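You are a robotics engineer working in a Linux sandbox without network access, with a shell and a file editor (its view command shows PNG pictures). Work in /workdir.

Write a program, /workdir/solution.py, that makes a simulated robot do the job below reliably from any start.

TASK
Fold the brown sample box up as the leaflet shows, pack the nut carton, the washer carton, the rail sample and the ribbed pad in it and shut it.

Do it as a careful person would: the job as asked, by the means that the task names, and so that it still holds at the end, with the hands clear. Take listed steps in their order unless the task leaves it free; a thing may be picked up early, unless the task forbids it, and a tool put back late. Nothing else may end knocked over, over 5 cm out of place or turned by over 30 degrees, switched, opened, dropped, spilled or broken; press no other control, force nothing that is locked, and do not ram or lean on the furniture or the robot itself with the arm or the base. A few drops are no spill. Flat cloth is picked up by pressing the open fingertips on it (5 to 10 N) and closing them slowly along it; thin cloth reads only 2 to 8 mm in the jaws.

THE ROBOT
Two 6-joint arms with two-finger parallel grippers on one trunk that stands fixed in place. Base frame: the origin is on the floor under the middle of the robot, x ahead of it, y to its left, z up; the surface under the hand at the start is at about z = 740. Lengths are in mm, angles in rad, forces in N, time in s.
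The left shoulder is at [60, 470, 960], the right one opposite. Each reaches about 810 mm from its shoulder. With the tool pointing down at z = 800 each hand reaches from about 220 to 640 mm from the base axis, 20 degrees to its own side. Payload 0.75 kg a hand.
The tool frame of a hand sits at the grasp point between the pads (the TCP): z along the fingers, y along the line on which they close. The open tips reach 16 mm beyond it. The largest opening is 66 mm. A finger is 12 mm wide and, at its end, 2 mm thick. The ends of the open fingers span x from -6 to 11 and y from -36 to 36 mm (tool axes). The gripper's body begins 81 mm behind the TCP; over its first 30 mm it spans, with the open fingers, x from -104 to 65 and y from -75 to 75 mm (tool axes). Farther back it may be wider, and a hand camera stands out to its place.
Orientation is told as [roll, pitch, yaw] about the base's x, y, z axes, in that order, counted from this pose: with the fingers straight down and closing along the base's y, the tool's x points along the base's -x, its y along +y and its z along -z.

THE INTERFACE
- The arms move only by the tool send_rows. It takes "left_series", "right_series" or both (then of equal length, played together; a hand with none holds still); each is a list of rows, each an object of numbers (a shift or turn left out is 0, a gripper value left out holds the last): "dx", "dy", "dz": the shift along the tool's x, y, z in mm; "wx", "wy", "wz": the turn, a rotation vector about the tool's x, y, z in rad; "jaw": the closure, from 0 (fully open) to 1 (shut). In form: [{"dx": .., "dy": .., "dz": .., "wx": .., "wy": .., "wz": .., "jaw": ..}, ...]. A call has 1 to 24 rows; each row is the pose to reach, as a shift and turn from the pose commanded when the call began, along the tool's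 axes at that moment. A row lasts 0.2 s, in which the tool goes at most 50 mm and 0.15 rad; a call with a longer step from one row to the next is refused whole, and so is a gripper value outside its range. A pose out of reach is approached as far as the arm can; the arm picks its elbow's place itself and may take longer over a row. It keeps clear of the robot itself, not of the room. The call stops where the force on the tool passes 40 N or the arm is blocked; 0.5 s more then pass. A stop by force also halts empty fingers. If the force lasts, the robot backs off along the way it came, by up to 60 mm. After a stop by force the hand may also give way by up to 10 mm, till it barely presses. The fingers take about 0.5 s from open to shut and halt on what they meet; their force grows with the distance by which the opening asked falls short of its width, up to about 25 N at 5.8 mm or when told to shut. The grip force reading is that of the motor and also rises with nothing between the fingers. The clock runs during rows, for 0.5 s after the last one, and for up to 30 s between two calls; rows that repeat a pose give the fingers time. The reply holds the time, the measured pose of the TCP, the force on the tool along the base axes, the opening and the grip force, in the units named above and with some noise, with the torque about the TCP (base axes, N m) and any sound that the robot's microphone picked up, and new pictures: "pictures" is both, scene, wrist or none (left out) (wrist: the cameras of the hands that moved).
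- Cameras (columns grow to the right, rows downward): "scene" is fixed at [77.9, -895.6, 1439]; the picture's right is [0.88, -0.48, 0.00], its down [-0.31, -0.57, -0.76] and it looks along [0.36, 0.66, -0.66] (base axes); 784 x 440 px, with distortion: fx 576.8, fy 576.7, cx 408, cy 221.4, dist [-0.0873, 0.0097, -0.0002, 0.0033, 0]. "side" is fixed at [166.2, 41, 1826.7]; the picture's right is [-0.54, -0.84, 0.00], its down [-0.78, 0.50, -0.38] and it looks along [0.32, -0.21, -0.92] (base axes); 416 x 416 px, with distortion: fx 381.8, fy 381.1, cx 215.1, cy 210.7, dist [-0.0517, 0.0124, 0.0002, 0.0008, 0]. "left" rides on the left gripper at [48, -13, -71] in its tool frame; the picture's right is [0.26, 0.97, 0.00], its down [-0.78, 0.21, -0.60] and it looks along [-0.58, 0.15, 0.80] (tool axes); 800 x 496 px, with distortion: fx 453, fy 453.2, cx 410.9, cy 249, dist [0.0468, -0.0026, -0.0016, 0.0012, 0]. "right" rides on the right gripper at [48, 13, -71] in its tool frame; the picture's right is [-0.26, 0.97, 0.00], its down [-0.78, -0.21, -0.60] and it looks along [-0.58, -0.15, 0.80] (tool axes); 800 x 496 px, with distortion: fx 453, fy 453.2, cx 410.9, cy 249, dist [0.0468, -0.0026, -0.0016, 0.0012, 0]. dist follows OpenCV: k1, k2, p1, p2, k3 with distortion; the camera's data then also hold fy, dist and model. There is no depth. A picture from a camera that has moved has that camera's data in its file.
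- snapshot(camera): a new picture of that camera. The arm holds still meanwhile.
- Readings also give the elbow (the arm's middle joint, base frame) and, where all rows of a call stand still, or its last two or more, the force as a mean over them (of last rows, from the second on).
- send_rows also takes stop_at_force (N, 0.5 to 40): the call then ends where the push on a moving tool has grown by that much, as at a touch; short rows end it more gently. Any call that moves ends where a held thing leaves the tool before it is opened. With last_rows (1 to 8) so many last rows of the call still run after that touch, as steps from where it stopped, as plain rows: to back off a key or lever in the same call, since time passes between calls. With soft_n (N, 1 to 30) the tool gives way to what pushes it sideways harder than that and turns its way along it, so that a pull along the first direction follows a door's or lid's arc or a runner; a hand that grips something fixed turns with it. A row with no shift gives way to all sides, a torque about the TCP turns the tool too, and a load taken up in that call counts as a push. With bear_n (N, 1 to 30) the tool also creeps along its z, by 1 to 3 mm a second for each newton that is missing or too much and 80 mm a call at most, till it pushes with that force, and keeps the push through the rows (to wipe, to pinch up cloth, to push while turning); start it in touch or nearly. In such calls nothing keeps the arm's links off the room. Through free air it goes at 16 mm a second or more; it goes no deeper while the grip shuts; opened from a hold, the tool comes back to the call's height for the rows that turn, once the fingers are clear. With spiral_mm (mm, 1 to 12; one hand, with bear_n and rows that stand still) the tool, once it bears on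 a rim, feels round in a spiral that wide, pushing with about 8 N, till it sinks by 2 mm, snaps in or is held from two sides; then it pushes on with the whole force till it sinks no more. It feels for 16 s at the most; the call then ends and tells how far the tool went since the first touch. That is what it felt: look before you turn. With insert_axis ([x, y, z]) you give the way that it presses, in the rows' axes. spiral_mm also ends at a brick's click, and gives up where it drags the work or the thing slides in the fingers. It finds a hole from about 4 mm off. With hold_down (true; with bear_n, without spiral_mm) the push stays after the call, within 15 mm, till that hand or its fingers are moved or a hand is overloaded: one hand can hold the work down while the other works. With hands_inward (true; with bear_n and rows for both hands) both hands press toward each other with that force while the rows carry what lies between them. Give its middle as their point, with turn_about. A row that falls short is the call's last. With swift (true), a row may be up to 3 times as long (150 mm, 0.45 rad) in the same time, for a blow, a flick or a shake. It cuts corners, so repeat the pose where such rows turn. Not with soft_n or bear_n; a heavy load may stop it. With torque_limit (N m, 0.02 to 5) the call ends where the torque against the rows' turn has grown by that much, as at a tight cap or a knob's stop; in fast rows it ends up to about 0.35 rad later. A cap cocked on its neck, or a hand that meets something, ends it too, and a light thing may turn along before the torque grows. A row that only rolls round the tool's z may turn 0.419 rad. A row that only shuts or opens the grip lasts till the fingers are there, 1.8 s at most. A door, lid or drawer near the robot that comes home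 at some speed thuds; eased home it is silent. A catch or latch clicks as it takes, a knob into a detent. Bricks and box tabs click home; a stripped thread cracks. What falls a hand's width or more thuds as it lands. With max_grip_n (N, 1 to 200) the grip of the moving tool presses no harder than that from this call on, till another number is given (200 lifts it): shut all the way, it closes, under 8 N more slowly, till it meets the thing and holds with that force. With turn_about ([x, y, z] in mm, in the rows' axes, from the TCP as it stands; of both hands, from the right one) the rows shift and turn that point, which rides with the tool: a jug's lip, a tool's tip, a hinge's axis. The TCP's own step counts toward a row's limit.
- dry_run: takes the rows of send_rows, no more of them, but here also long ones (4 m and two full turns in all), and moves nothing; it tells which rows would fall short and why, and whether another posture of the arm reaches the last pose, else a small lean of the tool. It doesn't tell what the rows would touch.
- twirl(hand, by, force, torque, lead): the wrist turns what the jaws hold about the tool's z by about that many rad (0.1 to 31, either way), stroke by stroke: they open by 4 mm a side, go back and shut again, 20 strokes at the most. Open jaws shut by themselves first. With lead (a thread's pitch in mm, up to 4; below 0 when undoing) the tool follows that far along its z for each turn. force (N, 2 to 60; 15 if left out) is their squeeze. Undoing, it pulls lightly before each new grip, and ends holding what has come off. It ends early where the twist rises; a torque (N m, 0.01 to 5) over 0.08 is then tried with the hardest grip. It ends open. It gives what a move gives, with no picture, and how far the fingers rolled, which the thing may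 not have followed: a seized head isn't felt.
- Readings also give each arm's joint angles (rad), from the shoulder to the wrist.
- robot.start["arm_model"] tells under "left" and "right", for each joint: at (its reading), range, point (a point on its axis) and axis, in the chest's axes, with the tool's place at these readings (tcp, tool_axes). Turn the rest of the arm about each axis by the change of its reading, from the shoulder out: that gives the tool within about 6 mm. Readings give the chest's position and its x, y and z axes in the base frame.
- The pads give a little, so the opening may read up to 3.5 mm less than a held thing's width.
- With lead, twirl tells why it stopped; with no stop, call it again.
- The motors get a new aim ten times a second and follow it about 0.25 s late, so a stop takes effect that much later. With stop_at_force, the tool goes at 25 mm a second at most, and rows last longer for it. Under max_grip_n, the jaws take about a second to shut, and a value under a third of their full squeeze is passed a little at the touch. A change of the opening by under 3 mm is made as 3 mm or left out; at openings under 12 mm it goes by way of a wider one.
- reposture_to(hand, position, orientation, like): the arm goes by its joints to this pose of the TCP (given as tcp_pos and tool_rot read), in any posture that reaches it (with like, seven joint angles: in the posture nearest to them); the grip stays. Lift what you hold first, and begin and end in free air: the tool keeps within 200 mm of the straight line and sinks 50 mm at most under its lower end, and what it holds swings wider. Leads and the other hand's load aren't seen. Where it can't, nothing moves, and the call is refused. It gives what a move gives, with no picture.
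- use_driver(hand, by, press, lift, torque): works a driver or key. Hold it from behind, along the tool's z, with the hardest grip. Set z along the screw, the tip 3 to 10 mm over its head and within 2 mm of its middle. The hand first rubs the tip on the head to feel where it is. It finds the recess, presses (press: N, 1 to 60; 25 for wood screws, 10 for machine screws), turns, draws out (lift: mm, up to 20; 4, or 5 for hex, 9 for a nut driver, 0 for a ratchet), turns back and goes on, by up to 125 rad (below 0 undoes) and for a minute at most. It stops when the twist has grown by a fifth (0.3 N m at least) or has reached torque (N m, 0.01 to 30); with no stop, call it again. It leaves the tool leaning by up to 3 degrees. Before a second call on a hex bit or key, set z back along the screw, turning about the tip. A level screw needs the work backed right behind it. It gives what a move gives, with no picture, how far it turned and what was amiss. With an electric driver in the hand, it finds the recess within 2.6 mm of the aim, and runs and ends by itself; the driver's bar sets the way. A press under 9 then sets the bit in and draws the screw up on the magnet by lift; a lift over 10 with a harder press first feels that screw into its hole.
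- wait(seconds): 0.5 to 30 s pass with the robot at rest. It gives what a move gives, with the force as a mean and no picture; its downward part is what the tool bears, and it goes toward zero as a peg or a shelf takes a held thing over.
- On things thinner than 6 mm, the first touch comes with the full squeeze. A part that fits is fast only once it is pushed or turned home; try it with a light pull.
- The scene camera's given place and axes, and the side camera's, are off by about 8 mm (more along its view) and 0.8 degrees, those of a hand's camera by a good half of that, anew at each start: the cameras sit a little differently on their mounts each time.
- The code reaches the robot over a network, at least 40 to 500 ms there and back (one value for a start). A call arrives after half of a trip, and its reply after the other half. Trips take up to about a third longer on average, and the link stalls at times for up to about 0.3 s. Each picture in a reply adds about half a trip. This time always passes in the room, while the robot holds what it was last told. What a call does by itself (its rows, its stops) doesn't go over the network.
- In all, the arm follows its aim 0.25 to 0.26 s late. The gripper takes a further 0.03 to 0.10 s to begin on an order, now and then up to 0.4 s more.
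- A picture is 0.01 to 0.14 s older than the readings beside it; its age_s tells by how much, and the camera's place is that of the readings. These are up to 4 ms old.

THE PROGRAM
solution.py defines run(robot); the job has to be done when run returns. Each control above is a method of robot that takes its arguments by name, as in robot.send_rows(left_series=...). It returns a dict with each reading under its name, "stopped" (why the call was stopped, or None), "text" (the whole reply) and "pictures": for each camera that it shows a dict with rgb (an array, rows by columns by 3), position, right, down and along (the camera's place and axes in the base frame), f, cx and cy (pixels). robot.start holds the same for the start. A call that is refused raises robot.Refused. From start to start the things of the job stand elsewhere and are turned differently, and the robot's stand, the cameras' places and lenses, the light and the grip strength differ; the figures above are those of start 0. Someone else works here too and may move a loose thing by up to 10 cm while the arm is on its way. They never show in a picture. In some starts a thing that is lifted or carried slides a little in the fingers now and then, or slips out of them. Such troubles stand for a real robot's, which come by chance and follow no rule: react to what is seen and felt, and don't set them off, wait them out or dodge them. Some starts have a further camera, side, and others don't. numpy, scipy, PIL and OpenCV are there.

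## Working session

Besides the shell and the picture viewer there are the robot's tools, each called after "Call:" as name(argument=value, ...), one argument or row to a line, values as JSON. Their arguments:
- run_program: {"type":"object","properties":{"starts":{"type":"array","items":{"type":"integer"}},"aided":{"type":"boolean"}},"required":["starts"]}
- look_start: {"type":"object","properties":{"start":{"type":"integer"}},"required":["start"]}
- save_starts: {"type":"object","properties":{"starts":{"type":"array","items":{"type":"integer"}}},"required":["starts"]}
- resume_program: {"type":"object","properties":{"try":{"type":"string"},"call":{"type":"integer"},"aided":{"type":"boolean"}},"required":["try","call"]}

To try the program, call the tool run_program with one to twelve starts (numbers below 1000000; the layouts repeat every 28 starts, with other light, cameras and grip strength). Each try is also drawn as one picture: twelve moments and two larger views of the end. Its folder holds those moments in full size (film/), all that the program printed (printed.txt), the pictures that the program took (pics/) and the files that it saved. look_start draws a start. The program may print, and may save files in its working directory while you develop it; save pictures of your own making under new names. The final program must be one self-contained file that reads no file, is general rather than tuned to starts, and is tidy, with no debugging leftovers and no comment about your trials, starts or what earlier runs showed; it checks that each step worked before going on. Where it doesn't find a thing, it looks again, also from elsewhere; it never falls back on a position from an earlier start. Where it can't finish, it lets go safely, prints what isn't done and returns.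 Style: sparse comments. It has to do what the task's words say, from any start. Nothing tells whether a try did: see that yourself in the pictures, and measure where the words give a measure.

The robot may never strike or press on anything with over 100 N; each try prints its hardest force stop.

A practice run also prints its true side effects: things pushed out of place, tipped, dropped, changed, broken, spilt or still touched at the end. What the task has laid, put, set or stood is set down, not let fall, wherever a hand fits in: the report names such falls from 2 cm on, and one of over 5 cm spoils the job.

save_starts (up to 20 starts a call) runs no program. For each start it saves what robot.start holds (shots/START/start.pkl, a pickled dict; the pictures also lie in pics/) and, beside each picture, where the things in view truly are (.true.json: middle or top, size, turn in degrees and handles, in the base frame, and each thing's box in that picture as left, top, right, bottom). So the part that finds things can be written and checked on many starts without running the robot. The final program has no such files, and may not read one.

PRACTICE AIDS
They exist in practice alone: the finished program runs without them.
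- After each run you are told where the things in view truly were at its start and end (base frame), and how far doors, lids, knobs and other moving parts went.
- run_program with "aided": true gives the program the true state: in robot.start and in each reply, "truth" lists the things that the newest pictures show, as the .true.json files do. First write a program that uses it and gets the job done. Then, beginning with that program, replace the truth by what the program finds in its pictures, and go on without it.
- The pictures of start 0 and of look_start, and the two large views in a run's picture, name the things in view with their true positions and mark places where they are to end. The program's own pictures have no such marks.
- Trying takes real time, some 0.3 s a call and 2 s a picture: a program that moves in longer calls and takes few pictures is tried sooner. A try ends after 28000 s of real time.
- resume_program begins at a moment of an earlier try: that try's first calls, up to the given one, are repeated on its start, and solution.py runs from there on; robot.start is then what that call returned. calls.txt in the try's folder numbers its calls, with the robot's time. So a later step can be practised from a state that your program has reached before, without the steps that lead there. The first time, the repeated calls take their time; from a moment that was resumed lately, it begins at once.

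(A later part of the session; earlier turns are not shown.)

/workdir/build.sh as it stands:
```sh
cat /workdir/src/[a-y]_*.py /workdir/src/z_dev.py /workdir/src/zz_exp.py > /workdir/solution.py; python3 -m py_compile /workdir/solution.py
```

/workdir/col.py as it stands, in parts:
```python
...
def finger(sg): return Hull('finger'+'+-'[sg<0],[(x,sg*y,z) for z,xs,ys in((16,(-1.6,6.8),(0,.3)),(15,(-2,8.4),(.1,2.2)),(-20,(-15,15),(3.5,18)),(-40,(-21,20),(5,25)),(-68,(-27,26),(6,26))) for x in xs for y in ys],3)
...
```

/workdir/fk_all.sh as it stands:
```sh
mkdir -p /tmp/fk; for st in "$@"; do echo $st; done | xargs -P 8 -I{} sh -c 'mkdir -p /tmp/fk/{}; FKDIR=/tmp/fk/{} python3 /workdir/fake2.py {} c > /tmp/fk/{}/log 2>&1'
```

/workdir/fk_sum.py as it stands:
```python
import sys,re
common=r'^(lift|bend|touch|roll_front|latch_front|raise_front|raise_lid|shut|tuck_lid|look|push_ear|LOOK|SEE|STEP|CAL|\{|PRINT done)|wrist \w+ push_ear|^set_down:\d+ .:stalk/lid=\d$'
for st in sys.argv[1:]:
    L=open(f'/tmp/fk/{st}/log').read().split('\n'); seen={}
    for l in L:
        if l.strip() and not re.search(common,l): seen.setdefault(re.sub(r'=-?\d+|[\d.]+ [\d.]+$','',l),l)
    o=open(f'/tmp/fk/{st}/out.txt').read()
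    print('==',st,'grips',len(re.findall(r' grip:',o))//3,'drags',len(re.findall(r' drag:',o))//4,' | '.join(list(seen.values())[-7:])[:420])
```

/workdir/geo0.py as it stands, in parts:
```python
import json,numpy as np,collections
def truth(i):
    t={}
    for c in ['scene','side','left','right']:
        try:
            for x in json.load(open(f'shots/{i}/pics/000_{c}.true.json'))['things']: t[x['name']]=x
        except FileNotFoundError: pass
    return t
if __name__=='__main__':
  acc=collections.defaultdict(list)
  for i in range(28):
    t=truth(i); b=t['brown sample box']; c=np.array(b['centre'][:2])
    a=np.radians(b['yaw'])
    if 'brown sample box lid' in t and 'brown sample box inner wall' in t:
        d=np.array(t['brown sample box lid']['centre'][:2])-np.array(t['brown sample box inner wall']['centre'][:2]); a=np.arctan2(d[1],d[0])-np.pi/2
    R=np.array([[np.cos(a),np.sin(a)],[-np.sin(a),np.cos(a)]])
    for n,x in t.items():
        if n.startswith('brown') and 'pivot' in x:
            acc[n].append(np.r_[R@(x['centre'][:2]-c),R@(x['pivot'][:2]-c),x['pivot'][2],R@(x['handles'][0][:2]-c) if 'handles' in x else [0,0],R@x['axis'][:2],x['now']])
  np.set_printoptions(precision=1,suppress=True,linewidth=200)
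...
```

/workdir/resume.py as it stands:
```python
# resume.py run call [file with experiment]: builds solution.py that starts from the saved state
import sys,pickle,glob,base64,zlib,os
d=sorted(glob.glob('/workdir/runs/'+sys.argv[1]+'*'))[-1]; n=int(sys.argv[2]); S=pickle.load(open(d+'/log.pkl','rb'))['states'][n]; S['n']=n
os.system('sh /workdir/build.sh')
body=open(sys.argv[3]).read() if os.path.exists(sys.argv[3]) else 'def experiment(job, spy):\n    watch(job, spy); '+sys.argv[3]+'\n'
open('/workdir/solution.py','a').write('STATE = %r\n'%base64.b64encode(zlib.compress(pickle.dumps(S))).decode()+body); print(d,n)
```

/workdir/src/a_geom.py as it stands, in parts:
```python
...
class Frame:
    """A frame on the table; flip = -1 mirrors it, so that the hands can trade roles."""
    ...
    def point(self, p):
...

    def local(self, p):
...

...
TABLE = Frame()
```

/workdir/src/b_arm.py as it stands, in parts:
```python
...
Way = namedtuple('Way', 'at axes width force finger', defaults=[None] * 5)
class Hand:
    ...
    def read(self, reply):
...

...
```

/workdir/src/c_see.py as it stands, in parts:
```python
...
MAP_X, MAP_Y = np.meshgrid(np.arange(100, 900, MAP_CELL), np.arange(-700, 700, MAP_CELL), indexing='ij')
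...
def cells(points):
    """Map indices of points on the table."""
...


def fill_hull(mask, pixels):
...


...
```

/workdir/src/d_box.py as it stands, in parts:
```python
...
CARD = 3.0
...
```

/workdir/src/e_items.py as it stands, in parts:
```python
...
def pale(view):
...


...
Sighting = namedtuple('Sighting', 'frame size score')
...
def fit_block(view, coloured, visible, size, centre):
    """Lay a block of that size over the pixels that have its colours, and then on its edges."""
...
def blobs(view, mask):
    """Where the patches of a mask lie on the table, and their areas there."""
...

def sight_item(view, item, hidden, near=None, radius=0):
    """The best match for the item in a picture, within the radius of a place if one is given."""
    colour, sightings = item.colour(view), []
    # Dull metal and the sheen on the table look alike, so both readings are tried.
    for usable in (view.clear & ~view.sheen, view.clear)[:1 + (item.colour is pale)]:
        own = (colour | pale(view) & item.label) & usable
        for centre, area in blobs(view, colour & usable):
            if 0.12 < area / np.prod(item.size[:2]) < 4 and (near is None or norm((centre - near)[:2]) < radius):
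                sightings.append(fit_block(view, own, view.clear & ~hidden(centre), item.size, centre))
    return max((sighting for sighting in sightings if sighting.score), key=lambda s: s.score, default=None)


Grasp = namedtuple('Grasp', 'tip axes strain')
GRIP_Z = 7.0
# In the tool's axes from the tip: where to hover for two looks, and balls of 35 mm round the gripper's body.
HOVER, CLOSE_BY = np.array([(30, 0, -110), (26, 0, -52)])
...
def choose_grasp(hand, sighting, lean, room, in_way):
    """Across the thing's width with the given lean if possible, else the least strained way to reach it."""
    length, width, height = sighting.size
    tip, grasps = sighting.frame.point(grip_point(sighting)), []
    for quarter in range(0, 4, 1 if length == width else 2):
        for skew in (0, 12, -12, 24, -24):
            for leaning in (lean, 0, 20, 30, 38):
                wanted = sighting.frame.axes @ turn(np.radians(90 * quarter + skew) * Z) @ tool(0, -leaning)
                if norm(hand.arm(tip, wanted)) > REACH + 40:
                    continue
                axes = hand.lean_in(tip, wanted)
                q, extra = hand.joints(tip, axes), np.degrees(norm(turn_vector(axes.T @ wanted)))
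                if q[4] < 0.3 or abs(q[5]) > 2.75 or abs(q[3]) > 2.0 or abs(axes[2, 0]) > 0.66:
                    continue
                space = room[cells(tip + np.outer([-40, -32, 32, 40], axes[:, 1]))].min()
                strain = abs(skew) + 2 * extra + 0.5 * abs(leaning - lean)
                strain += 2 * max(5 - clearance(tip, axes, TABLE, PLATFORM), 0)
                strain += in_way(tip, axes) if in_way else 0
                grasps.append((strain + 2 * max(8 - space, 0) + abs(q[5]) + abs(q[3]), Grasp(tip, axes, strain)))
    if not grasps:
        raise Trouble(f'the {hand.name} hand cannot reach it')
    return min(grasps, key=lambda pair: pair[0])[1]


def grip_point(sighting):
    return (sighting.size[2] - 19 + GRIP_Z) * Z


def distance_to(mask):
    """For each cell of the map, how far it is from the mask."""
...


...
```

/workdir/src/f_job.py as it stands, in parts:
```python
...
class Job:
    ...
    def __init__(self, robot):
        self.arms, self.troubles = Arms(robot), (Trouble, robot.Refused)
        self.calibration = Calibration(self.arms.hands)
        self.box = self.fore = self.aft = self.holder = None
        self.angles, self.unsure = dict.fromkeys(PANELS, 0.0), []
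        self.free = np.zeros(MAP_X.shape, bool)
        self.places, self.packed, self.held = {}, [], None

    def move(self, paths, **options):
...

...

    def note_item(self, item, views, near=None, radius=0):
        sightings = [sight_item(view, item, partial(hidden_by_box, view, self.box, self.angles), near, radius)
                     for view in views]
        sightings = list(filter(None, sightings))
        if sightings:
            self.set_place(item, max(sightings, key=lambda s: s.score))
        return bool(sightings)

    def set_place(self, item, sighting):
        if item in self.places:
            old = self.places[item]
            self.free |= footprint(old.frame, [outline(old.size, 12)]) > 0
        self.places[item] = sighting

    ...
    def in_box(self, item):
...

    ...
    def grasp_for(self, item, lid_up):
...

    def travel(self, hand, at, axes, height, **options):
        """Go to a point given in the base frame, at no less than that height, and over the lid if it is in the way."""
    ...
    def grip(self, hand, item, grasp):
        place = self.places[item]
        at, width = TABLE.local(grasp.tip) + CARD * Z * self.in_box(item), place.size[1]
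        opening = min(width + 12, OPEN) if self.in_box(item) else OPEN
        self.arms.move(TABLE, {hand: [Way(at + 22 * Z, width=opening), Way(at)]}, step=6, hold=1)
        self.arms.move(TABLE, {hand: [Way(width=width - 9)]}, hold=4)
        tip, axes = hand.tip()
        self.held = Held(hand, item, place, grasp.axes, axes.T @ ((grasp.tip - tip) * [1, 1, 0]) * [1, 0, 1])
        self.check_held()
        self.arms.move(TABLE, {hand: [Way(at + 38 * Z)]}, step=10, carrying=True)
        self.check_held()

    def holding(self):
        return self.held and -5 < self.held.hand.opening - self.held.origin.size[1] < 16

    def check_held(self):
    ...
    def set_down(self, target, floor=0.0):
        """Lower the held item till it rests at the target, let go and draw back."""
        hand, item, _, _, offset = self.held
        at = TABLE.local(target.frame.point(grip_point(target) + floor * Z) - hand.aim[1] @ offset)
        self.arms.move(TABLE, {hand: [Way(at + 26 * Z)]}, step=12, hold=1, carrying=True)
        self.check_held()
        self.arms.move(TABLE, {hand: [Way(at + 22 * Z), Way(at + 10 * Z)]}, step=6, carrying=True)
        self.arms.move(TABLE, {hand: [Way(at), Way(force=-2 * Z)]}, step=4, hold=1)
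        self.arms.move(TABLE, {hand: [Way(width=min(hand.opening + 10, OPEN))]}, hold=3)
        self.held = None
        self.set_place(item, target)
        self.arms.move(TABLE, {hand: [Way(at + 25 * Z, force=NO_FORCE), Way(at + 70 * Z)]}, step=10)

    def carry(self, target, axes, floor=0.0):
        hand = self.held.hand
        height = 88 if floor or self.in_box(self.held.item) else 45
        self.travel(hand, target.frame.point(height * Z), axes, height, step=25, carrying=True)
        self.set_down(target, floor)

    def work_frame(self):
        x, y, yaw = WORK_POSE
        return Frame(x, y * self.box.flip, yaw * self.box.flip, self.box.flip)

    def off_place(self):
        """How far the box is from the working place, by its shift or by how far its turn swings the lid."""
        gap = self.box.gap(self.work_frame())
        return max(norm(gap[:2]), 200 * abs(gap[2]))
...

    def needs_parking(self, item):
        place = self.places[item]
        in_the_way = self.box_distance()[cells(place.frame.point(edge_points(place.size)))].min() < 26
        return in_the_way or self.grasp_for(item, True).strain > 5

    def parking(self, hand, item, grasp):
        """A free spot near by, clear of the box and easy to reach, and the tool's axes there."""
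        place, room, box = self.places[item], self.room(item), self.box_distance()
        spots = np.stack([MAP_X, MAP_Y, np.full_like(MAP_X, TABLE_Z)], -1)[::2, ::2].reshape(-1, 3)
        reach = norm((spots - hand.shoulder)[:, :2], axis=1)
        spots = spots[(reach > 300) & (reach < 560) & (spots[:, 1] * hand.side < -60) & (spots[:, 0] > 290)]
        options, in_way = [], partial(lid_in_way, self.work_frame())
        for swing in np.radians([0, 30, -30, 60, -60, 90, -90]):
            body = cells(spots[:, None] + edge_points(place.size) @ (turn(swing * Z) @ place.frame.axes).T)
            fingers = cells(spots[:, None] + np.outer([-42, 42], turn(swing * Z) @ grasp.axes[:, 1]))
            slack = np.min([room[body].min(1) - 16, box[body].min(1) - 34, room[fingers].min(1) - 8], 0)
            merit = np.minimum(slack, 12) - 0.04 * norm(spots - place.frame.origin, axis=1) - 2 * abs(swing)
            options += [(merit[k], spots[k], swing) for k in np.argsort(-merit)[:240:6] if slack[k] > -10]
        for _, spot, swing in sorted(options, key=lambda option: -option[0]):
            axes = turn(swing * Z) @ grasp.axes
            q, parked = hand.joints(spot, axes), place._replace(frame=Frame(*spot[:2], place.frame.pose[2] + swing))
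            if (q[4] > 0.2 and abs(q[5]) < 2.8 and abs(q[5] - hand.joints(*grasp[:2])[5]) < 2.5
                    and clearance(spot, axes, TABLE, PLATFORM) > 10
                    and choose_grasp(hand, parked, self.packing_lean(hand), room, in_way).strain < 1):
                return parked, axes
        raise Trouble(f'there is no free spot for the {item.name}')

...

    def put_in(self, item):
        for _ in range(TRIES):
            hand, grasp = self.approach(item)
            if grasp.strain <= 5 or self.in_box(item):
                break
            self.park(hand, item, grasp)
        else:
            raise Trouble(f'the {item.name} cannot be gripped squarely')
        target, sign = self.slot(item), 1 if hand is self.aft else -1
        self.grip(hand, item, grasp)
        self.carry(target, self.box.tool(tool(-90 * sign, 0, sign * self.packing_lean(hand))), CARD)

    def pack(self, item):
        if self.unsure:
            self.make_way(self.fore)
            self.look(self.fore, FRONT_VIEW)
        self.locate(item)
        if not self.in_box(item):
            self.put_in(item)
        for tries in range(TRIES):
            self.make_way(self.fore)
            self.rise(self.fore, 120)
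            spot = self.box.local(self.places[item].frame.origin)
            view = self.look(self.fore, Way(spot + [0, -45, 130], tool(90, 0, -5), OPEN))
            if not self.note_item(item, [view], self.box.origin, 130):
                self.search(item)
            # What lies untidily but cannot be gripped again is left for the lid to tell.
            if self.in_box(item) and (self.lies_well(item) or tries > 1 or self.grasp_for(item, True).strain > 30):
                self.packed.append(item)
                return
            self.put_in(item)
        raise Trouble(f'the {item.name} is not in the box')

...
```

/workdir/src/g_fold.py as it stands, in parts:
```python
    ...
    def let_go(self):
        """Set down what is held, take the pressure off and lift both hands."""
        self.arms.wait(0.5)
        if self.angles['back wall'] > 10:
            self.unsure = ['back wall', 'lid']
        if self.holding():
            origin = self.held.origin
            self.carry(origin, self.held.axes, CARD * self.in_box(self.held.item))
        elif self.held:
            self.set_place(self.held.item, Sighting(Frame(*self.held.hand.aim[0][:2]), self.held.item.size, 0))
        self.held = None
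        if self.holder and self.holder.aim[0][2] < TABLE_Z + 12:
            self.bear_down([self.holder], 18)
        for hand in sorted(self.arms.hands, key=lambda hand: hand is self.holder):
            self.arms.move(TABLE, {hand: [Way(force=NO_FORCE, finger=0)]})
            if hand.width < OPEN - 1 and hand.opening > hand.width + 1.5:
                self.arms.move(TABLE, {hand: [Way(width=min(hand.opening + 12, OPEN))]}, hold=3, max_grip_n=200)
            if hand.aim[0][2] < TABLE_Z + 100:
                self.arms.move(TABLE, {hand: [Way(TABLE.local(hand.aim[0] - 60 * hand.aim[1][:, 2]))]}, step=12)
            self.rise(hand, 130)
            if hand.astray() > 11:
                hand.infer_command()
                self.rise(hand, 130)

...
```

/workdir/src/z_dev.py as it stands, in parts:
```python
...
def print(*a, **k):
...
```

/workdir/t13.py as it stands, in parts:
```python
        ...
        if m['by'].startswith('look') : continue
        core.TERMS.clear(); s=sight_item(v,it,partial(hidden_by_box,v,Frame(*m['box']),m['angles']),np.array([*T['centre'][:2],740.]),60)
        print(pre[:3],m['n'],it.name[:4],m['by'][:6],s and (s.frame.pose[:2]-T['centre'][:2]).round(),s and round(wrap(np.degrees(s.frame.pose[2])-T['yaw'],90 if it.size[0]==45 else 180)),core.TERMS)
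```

Call:
resume_program(
  try="061_start150",
  call=341,
  aided=true,
)

```text
start 150: the program ran to its end; ended at 810 s after 10 calls; force stops 0; side effects: rail sample was let fall 5 cm into its place; picture: runs/062_start150/film.png
truly, at the start (base frame, mm): brown sample box middle [419.0, -127.0, 741.0], turned 2.0 degrees; nut carton middle [635.0, 244.0, 749.0], turned 130.0 degrees; brown sample box inside top [419.0, -125.0, 743.0], turned 2.0 degrees; washer carton middle [436.0, 243.0, 749.0], turned 3.0 degrees; rail sample middle [662.0, -347.0, 750.0], turned 153.0 degrees; ribbed pad middle [541.0, -361.0, 749.0], turned -63.0 degrees; brown sample box wall top middle [424.0, -255.0, 741.0], turned to -0.0 degrees (shut 90.0, open 0.0); brown sample box inner wall middle [425.0, -282.0, 741.0], turned to 0.0 degrees (shut 90.0, open 0.0); brown sample box front wall middle [423.0, -227.0, 741.0], turned to -0.0 degrees (shut 90.0, open 0.0); brown sample box right front ear middle [543.0, -224.0, 741.0], turned to -0.0 degrees (shut 90.0, open 0.0); brown sample box left front ear middle [303.0, -234.0, 741.0], turned to -0.0 degrees (shut 90.0, open 0.0); brown sample box right side middle [540.0, -122.0, 741.0], turned to 0.0 degrees (shut 90.0, open 0.0); brown sample box left side middle [299.0, -131.0, 741.0], turned to 0.0 degrees (shut 90.0, open 0.0); brown sample box left lid wing middle [301.0, 68.0, 741.0], turned to 0.0 degrees (shut 90.0, open 0.0); brown sample box back wall middle [415.0, -26.0, 741.0], turned to -0.0 degrees (shut 90.0, open 0.0); brown sample box left back ear middle [295.0, -31.0, 741.0], turned to 0.0 degrees (shut 90.0, open 0.0)
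truly, at the end (base frame, mm): brown sample box middle [408.0, -52.0, 741.0], turned -9.0 degrees; nut carton middle [456.0, -41.0, 752.0], turned 84.0 degrees; brown sample box inside top [408.0, -50.0, 743.0], turned -9.0 degrees; washer carton middle [368.0, -18.0, 752.0], turned -98.0 degrees; rail sample middle [609.0, -424.0, 750.0], turned 152.0 degrees; ribbed pad middle [541.0, -361.0, 749.0], turned -63.0 degrees; brown sample box lid flap middle [443.0, 177.0, 872.0], turned to 55.7 degrees (shut 90.0, open 0.0); brown sample box left lid wing middle [343.0, 126.0, 827.0], turned to 94.3 degrees (shut 90.0, open 0.0); brown sample box lid middle [434.0, 120.0, 811.0], turned to 0.9 degrees (shut 90.0, open 0.0); brown sample box right lid wing middle [524.0, 98.0, 827.0], turned to 91.0 degrees (shut 90.0, open 0.0); locking pin middle [418.0, 455.0, 755.0], turned -90.0 degrees; post cap middle [520.0, 445.0, 750.0], turned -90.0 degrees; pin rest middle [415.0, 485.0, 748.0], turned -90.0 degrees; pipe saddle middle [595.0, 445.0, 755.0], turned -90.0 degrees; locking pin middle [418.0, 515.0, 755.0], turned -90.0 degrees; brown sample box right front ear middle [464.0, -135.0, 766.0], turned to 89.6 degrees (shut 90.0, open 0.0)
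truly, parts that move: brown sample box wall top turns from 90 (shut) to 0 (open) degrees: -0 at the start, -0.1 to 99.1 on the way, 80.3 at the end; brown sample box inner wall turns from 90 (shut) to 0 (open) degrees: 0 at the start, 0 to 109.4 on the way, 98.7 at the end; brown sample box front wall turns from 90 (shut) to 0 (open) degrees: -0 at the start, -0 to 90.9 on the way, 89.5 at the end; brown sample box right front ear turns from 90 (shut) to 0 (open) degrees: -0 at the start, -16.1 to 140.8 on the way, 89.6 at the end; brown sample box left front ear turns from 90 (shut) to 0 (open) degrees: -0 at the start, -27.9 to 149.1 on the way, 89.6 at the end; brown sample box right side turns from 90 (shut) to 0 (open) degrees: 0 at the start, 0 to 142 on the way, 88.7 at the end; brown sample box left side turns from 90 (shut) to 0 (open) degrees: 0 at the start, 0 to 146.3 on the way, 88.9 at the end; brown sample box left lid wing turns from 90 (shut) to 0 (open) degrees: 0 at the start, 0 to 159 on the way, 94.3 at the end
stopped in row 4 (right hand): the held thing left the tool; the commanded pose is now the measured one
```

```bash
cd /workdir; python3 resume.py 061_start150 341 "steps(job, spy, 9)"
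```

```text
/workdir/runs/061_start150 341
```

Call:
resume_program(
  try="061_start150",
  call=341,
  aided=true,
)

```text
start 150: the program ran to its end; ended at 975 s after 95 calls; force stops 0; side effects: none; picture: runs/063_start150/film.png
truly, at the start (base frame, mm): brown sample box middle [419.0, -127.0, 741.0], turned 2.0 degrees; nut carton middle [635.0, 244.0, 749.0], turned 130.0 degrees; brown sample box inside top [419.0, -125.0, 743.0], turned 2.0 degrees; washer carton middle [436.0, 243.0, 749.0], turned 3.0 degrees; rail sample middle [662.0, -347.0, 750.0], turned 153.0 degrees; ribbed pad middle [541.0, -361.0, 749.0], turned -63.0 degrees; brown sample box wall top middle [424.0, -255.0, 741.0], turned to -0.0 degrees (shut 90.0, open 0.0); brown sample box inner wall middle [425.0, -282.0, 741.0], turned to 0.0 degrees (shut 90.0, open 0.0); brown sample box front wall middle [423.0, -227.0, 741.0], turned to -0.0 degrees (shut 90.0, open 0.0); brown sample box right front ear middle [543.0, -224.0, 741.0], turned to -0.0 degrees (shut 90.0, open 0.0); brown sample box left front ear middle [303.0, -234.0, 741.0], turned to -0.0 degrees (shut 90.0, open 0.0); brown sample box right side middle [540.0, -122.0, 741.0], turned to 0.0 degrees (shut 90.0, open 0.0); brown sample box left side middle [299.0, -131.0, 741.0], turned to 0.0 degrees (shut 90.0, open 0.0); brown sample box left lid wing middle [301.0, 68.0, 741.0], turned to 0.0 degrees (shut 90.0, open 0.0); brown sample box back wall middle [415.0, -26.0, 741.0], turned to -0.0 degrees (shut 90.0, open 0.0); brown sample box left back ear middle [295.0, -31.0, 741.0], turned to 0.0 degrees (shut 90.0, open 0.0)
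truly, at the end (base frame, mm): brown sample box middle [407.0, -57.0, 741.0], turned -9.0 degrees; nut carton middle [456.0, -47.0, 752.0], turned 83.0 degrees; brown sample box inside top [408.0, -56.0, 743.0], turned -9.0 degrees; washer carton middle [368.0, -23.0, 752.0], turned -100.0 degrees; rail sample middle [412.0, -42.0, 753.0], turned -98.0 degrees; ribbed pad middle [359.0, -89.0, 752.0], turned -10.0 degrees; brown sample box wall top middle [395.0, -130.0, 790.0], turned to 81.9 degrees (shut 90.0, open 0.0); brown sample box front wall middle [395.0, -133.0, 766.0], turned to 89.5 degrees (shut 90.0, open 0.0); brown sample box inner wall middle [396.0, -126.0, 767.0], turned to 98.5 degrees (shut 90.0, open 0.0); brown sample box lid flap middle [397.0, -122.0, 765.0], turned to 83.6 degrees (shut 90.0, open 0.0); brown sample box left front ear middle [329.0, -119.0, 766.0], turned to 89.6 degrees (shut 90.0, open 0.0); brown sample box right front ear middle [462.0, -141.0, 766.0], turned to 89.6 degrees (shut 90.0, open 0.0); brown sample box back wall middle [420.0, 19.0, 766.0], turned to 87.6 degrees (shut 90.0, open 0.0); brown sample box lid middle [409.0, -50.0, 787.0], turned to 94.6 degrees (shut 90.0, open 0.0); brown sample box left back ear middle [351.0, 27.0, 766.0], turned to 89.7 degrees (shut 90.0, open 0.0); brown sample box right back ear middle [488.0, 4.0, 766.0], turned to 89.8 degrees (shut 90.0, open 0.0)
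truly, parts that move: brown sample box wall top turns from 90 (shut) to 0 (open) degrees: -0 at the start, -0 to 81.9 on the way, 81.9 at the end; brown sample box inner wall turns from 90 (shut) to 0 (open) degrees: 0 at the start, 0 to 98.7 on the way, 98.5 at the end; brown sample box front wall turns from 90 (shut) to 0 (open) degrees: -0 at the start, -0 to 90.3 on the way, 89.5 at the end; brown sample box right front ear turns from 90 (shut) to 0 (open) degrees: -0 at the start, -0 to 90.6 on the way, 89.6 at the end; brown sample box left front ear turns from 90 (shut) to 0 (open) degrees: -0 at the start, -0 to 89.8 on the way, 89.6 at the end; brown sample box right side turns from 90 (shut) to 0 (open) degrees: 0 at the start, 0 to 89.6 on the way, 89.6 at the end; brown sample box left side turns from 90 (shut) to 0 (open) degrees: 0 at the start, 0 to 88.9 on the way, 88.9 at the end; brown sample box left lid wing turns from 90 (shut) to 0 (open) degrees: 0 at the start, 0 to 94.3 on the way, 94 at the end
pack the rail sample: stopped in row 4 (right hand): the held thing left the tool; the commanded pose is now the measured one
done 975.0
```

```bash
cd /workdir; python3 - <<'EOF'
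p='src/e_items.py'; s=open(p).read()
old=s[s.index('def sight_item'):s.index('Grasp = namedtuple')]
new='''def sight_item(view, item, size, hidden, near=None, radius=0):
    """The best match for the item in a picture, within the radius of a place if one is given."""
    colour, sightings = item.colour(view), []
    # Dull metal and the sheen on the table look alike, so both readings are tried.
    for usable in (view.clear & ~view.sheen, view.clear)[:1 + (item.colour is pale)]:
        own = (colour | pale(view) & item.label) & usable
        for centre, area in blobs(view, colour & usable):
            if 0.12 < area / np.prod(item.size[:2]) < 4 and (near is None or norm((centre - near)[:2]) < radius):
                sightings.append(fit_block(view, own, view.clear & ~hidden(centre), size, centre))
    return max((sighting for sighting in sightings if sighting.score), key=lambda s: s.score, default=None)


'''
s=s.replace(old,new)
s=s.replace("GRIP_Z = 7.0\n","GRIP_DEPTH = 12.0\nGRIP_WIDTH = 10.0\n")
s=s.replace("    return (sighting.size[2] - 19 + GRIP_Z) * Z","    return (min(sighting.size) - GRIP_DEPTH) * Z")
s=s.replace("    length, width, height = sighting.size\n","    length, width, _ = sighting.size\n")
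open(p,'w').write(s)
p='src/f_job.py'; s=open(p).read()
old=s[s.index('    def note_item'):s.index('    def set_place')]
new='''    def note_item(self, item, views, near=None, radius=0):
        """Note where the pictures show the item; one that has fallen may stand on its edge."""
        length, width, height = item.size
        for size in (item.size, (length, height, width))[:1 + (item in self.fallen)]:
            sightings = [sight_item(view, item, size, partial(hidden_by_box, view, self.box, self.angles), near, radius)
                         for view in views]
            if any(sightings):
                self.set_place(item, max(filter(None, sightings), key=lambda s: s.score))
                return True
        return False

'''
s=s.replace(old,new)
s=s.replace("self.places, self.packed, self.held = {}, [], None","self.places, self.packed, self.fallen, self.held = {}, [], set(), None")
s=s.replace("[Way(width=width - 9)]}, hold=4)","[Way(width=GRIP_WIDTH)]}, hold=4)")
s=s.replace("""        return self.held and -5 < self.held.hand.opening - self.held.origin.size[1] < 16
""","""        return self.held and any(-5 < self.held.hand.opening - width < 12 for width in self.held.item.size[1:])
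""")
old=s[s.index('    def carry('):s.index('    def work_frame')]
new='''    def carry(self, target, axes, floor=0.0):
        """Carry the held item low over the table, rising only where the box asks for it."""
        hand = self.held.hand
        if floor:
            track = np.linspace(hand.aim[0], target.frame.point(50 * Z), 30)
            low = track[(abs(self.box.local(track)[:, :2] - (0, 95)) > (200, 255)).any(1)]
            if len(low):
                self.arms.move(TABLE, {hand: [Way(TABLE.local(low[-1]))]}, step=25, carrying=True)
        height = 88 if floor or self.in_box(self.held.item) else 45
        self.travel(hand, target.frame.point(height * Z), axes, height, step=25, carrying=True)
        self.set_down(target, floor)

'''
s=s.replace(old,new)
s=s.replace("""        options, in_way = [], partial(lid_in_way, self.work_frame())
""","""        options, in_way, inland = [], partial(lid_in_way, self.work_frame()), self.edge_distance()[cells(spots)]
""")
s=s.replace("""            merit = np.minimum(slack, 12) - 0.04 * norm(spots - place.frame.origin, axis=1) - 2 * abs(swing)
""","""            merit = slack.clip(max=12) + 0.07 * inland.clip(max=150)
            merit -= 0.04 * norm(spots - place.frame.origin, axis=1) + 2 * abs(swing)
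""")
s=s.replace('''    def needs_parking(self, item):''','''    def edge_distance(self):
        table = np.zeros(MAP_X.shape, np.uint8)
        fill_hull(table, np.argwhere(cv2.erode(self.free.astype(np.uint8), np.ones((9, 9))))[:, ::-1])
        return distance_to(1 - table)

    def needs_parking(self, item):''')
s=s.replace("""        if not self.in_box(item):
            self.put_in(item)
        for tries in""","""        if not self.in_box(item) or item in self.fallen and self.within_grip(item):
            self.put_in(item)
        for tries in""")
s=s.replace("or tries > 1 or self.grasp_for(item, True).strain > 30):","or tries > 1 or not self.within_grip(item)):")
s=s.replace('''    def put_in(self, item):''','''    def within_grip(self, item):
        return self.grasp_for(item, True).strain < 45

    def put_in(self, item):''')
open(p,'w').write(s)
p='src/g_fold.py'; s=open(p).read()
old=s[s.index('        if self.holding():\n            origin'):s.index('        self.held = None\n        if self.holder')]
new='''        if self.held:
            hand, item, origin, axes, _ = self.held
            if self.holding():
                self.arms.move(TABLE, {hand: [Way(width=GRIP_WIDTH)]})
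                self.carry(origin, axes, CARD * self.in_box(item))
            else:
                self.fallen.add(item)
                self.set_place(item, Sighting(Frame(*hand.aim[0][:2]), item.size, 0))
'''
s=s.replace(old,new)
open(p,'w').write(s)
for f in ('t22.py','t13.py','t24.py'):
    s=open(f).read().replace("sight_item(v,it,partial","sight_item(v,it,it.size,partial"); open(f,'w').write(s)
EOF
sh build.sh; python3 fk_sum.py 10 11 12 13 14 15 16 17 18 19 20 21 22 23 24 25 26 27 | sed 's/rise:898 .:finger.\/inner wall=-1//; s/\(hold\|bear_down\|rise\):[0-9]* .:rail\/[a-z]* back ear=[0-9]\( .:rail\/[a-z]* back ear=[0-9]\)\? |//g; s/LR:[a-z\/]*=1[0-9]//'
```

```text
== 10 grips 6 drags 1       wrist left grip:1066 0.02 0.32 |    wrist left grip:1067 0.0 0.32 |    wrist left grip:1071 0.05 0.32 | done 867.4
== 11 grips 8 drags 1    wrist right set_down:1092 0.07 0.25 |    wrist right approach:1038 0.0 0.34 |   |    done 926.4
== 12 grips 6 drags 1   |    done 863.0
== 13 grips 4 drags 1   |    done 797.3
== 14 grips 6 drags 1       wrist left grip:1066 0.02 0.31 |    wrist left grip:1067 0.0 0.31 |    wrist left grip:1071 0.05 0.31 | done 860.1
== 15 grips 6 drags 1   |    done 859.9
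== 16 grips 6 drags 1       wrist right grip:1066 0.03 0.35 |    wrist right grip:1067 0.0 0.35 |    wrist right grip:1071 0.05 0.35 | done 860.6
== 17 grips 6 drags 1   |    done 861.1
== 18 grips 5 drags 1   |    done 832.4
== 19 grips 6 drags 1   |    done 899.1
== 20 grips 6 drags 1 rise:898 l:wrist/leaflet=1 l:fore/leaflet=12 |   |    grip:1066 l:wrist/leaflet=6 l:fore/leaflet=19 | done 859.8
== 21 grips 5 drags 1 travel:1008 r:mount/leaflet=5 | approach:1042 r:mount/leaflet=5 | grip:1066 r:mount/leaflet=-17 r:bracket/leaflet=21 | grip:1067 r:mount/leaflet=-17 r:bracket/leaflet=21 | grip:1071 r:mount/leaflet=-17 r:bracket/leaflet=21 | travel:1008 r:mount/leaflet=-18 r:bracket/leaflet=19 | done 840.3
== 22 grips 4 drags 1   |    done 800.4
== 23 grips 6 drags 1   |    done 876.5
== 24 grips 7 drags 0   |    done 879.9
== 25 grips 6 drags 1   |    done 855.7
== 26 grips 5 drags 1   |    done 831.4
== 27 grips 4 drags 1   |    done 799.3
```

```bash
cd /workdir; time timeout 575 sh fk_all.sh 21 20 10 11 0 1 2 4 5 6 7 9 12 14 15 16 17 18 19 23 24 25 26; cat > fs.sh <<'EOF'
python3 fk_sum.py "$@" | sed 's/rise:[0-9]* .:finger.\/inner wall=-1//; s/\(hold\|bear_down\|rise\):[0-9]* .:rail\/[a-z]* back ear=[0-9]\( .:rail\/[a-z]* back ear=[0-9]\)\? |//g; s/LR:[a-z\/]*=1[0-9]//; s/ *wrist [a-z]* [a-z_]*:[0-9]* [0-9.]* 0\.3[0-9]* |//g; s/  */ /g'
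EOF
sh fs.sh 21 20 10 11 0 1 2 4 5 6 7 9 12 14 15 16 17 18 19 23 24 25 26
```

```text
== 21 grips 5 drags 1 travel:1040 r:mount/leaflet=5 | approach:1079 r:mount/leaflet=5 | grip:1103 r:mount/leaflet=-17 r:bracket/leaflet=21 | grip:1104 r:mount/leaflet=-17 r:bracket/leaflet=21 | grip:1108 r:mount/leaflet=-17 r:bracket/leaflet=21 | carry:1138 r:mount/leaflet=-21 r:bracket/leaflet=19 | done 847.5
== 20 grips 6 drags 1 rise:922 l:wrist/leaflet=1 l:fore/leaflet=12 | | grip:1103 l:wrist/leaflet=6 l:fore/leaflet=19 | done 866.0
== 10 grips 6 drags 1 done 872.9
== 11 grips 8 drags 1 wrist right set_down:1129 0.07 0.25 | | done 932.0
== 0 grips 6 drags 1 solution.py:847: RuntimeWarning: overflow encountered in multiply | return cv2.distanceTransform((mask == 0).astype(np.uint8), cv2.DIST_L2, 5) * MAP_CELL | | done 874.6
== 1 grips 6 drags 1 solution.py:847: RuntimeWarning: overflow encountered in multiply | return cv2.distanceTransform((mask == 0).astype(np.uint8), cv2.DIST_L2, 5) * MAP_CELL | | done 885.8
== 2 grips 6 drags 1 solution.py:847: RuntimeWarning: overflow encountered in multiply | return cv2.distanceTransform((mask == 0).astype(np.uint8), cv2.DIST_L2, 5) * MAP_CELL | | done 867.7
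== 4 grips 5 drags 1 | done 844.0
== 5 grips 6 drags 1 solution.py:847: RuntimeWarning: overflow encountered in multiply | return cv2.distanceTransform((mask == 0).astype(np.uint8), cv2.DIST_L2, 5) * MAP_CELL | | done 866.4
== 6 grips 5 drags 1 solution.py:847: RuntimeWarning: overflow encountered in multiply | return cv2.distanceTransform((mask == 0).astype(np.uint8), cv2.DIST_L2, 5) * MAP_CELL | | done 835.9
== 7 grips 6 drags 1 solution.py:847: RuntimeWarning: overflow encountered in multiply | return cv2.distanceTransform((mask == 0).astype(np.uint8), cv2.DIST_L2, 5) * MAP_CELL | | done 860.7
== 9 grips 6 drags 1 solution.py:847: RuntimeWarning: overflow encountered in multiply | return cv2.distanceTransform((mask == 0).astype(np.uint8), cv2.DIST_L2, 5) * MAP_CELL | | done 867.6
== 12 grips 6 drags 1 solution.py:847: RuntimeWarning: overflow encountered in multiply | return cv2.distanceTransform((mask == 0).astype(np.uint8), cv2.DIST_L2, 5) * MAP_CELL | | done 870.8
== 14 grips 6 drags 1 done 867.5
== 15 grips 6 drags 1 solution.py:847: RuntimeWarning: overflow encountered in multiply | return cv2.distanceTransform((mask == 0).astype(np.uint8), cv2.DIST_L2, 5) * MAP_CELL | | done 866.1
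== 16 grips 6 drags 1 done 866.4
== 17 grips 6 drags 1 solution.py:847: RuntimeWarning: overflow encountered in multiply | return cv2.distanceTransform((mask == 0).astype(np.uint8), cv2.DIST_L2, 5) * MAP_CELL | | done 867.5
== 18 grips 5 drags 1 solution.py:847: RuntimeWarning: overflow encountered in multiply | return cv2.distanceTransform((mask == 0).astype(np.uint8), cv2.DIST_L2, 5) * MAP_CELL | | done 838.6
== 19 grips 6 drags 1 solution.py:847: RuntimeWarning: overflow encountered in multiply | return cv2.distanceTransform((mask == 0).astype(np.uint8), cv2.DIST_L2, 5) * MAP_CELL | | done 906.7
== 23 grips 6 drags 1 solution.py:847: RuntimeWarning: overflow encountered in multiply | return cv2.distanceTransform((mask == 0).astype(np.uint8), cv2.DIST_L2, 5) * MAP_CELL | | done 863.3
== 24 grips 7 drags 0 solution.py:847: RuntimeWarning: overflow encountered in multiply | return cv2.distanceTransform((mask == 0).astype(np.uint8), cv2.DIST_L2, 5) * MAP_CELL | | done 887.1
== 25 grips 6 drags 1 solution.py:847: RuntimeWarning: overflow encountered in multiply | return cv2.distanceTransform((mask == 0).astype(np.uint8), cv2.DIST_L2, 5) * MAP_CELL | | done 861.9
== 26 grips 5 drags 1 solution.py:847: RuntimeWarning: overflow encountered in multiply | return cv2.distanceTransform((mask == 0).astype(np.uint8), cv2.DIST_L2, 5) * MAP_CELL | | done 836.8
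real	6m48.935s
user	13m16.021s
sys	0m4.701s
```

```bash
cd /workdir; sed -i 's/cv2.DIST_L2, 5) \* MAP_CELL/cv2.DIST_L2, 5).clip(max=250) * MAP_CELL/' src/e_items.py; python3 - <<'EOF'
from geo0 import truth
import cv2,numpy as np
for st in range(28):
    t=truth(st); l=t.get('leaflet'); print(st,l and (l['centre'],l['yaw'],l.get('size')),end='; ') if st in (0,1,11,20,21) else 0
print()
for st in (20,21):
    t=truth(st); print({k:(t[k]['centre'][:2],t[k]['yaw']) for k in ('nut carton','washer carton','rail sample','ribbed pad')})
ims=[cv2.imread(f'shots/{s}/pics/000_scene.png') for s in (20,21)]
cv2.imwrite('v/m.png',np.hstack([cv2.resize(i,(640,360)) for i in ims]))
EOF
grep -n "grip:110[34]\|STEP" /tmp/fk/21/out.txt | cut -c1-70 | tail -16; grep -n "leaflet" /tmp/fk/21/log | head -3
```

```text
0 None; 1 None; 11 None; 20 ([719.0, 750.0, 873.0], -90.0, [420.0, 193.0, 265.0]); 21 ([717.0, -237.0, 873.0], -103.0, [420.0, 193.0, 265.0]); 
{'nut carton': ([701.0, 294.0], -84.0), 'washer carton': ([557.0, 275.0], -82.0), 'rail sample': ([384.0, -423.0], -176.0), 'ribbed pad': ([555.0, -273.0], 51.0)}
{'nut carton': ([587.0, 223.0], -123.0), 'washer carton': ([471.0, 313.0], -172.0), 'rail sample': ([333.0, -471.0], -50.0), 'ribbed pad': ([516.0, -478.0], 118.0)}
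131:STEP 4 roll the front wall over 150
183:STEP 5 crease the wings and the flap 202
234:STEP 6 fold the back wall up 254
255:STEP 7 pack the nut carton 278
262:#286 grip:1103 t=645.3 l [585. 301.   8.] lag [ 0. -0.  0.] w66.0
263:#287 grip:1104 t=647.4 l [585. 301.   8.] lag [ 0. -0.  0.] w41
278:STEP 8 pack the washer carton 300
285:#308 grip:1103 t=689.2 l [470. 311.   8.] lag [-0.  0. -0.] w66.0
286:#309 grip:1104 t=691.3 l [470. 311.   8.] lag [-0.  0. -0.] w41
301:STEP 9 pack the rail sample 322
307:#328 grip:1103 t=728.9 r [ 331. -470.    8.] lag [0. 0. 0.] w66.0
308:#329 grip:1104 t=731.0 r [ 331. -470.    8.] lag [0. 0. 0.] w19
322:STEP 10 pack the ribbed pad 340
328:#346 grip:1103 t=762.0 r [ 514. -477.    6.] lag [-0.  0. -0.] w66
329:#347 grip:1104 t=764.1 r [ 514. -477.    6.] lag [-0.  0. -0.] w44
343:STEP 11 shut the lid 358
65:travel:1040 r:mount/leaflet=5
66:approach:1079 r:mount/leaflet=5
67:grip:1103 r:mount/leaflet=-17 r:bracket/leaflet=21
```

View /workdir/v/m.png

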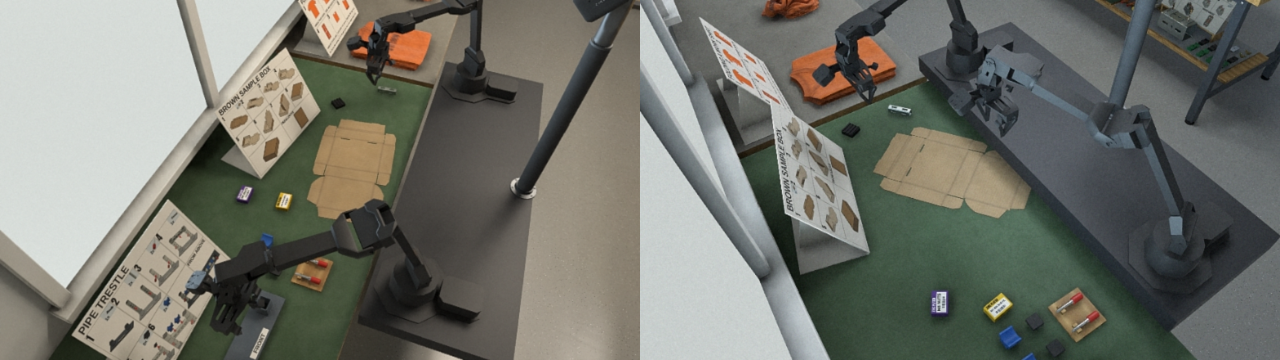

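```bash
cd /workdir; sh build.sh
```

```text
(no output)
```

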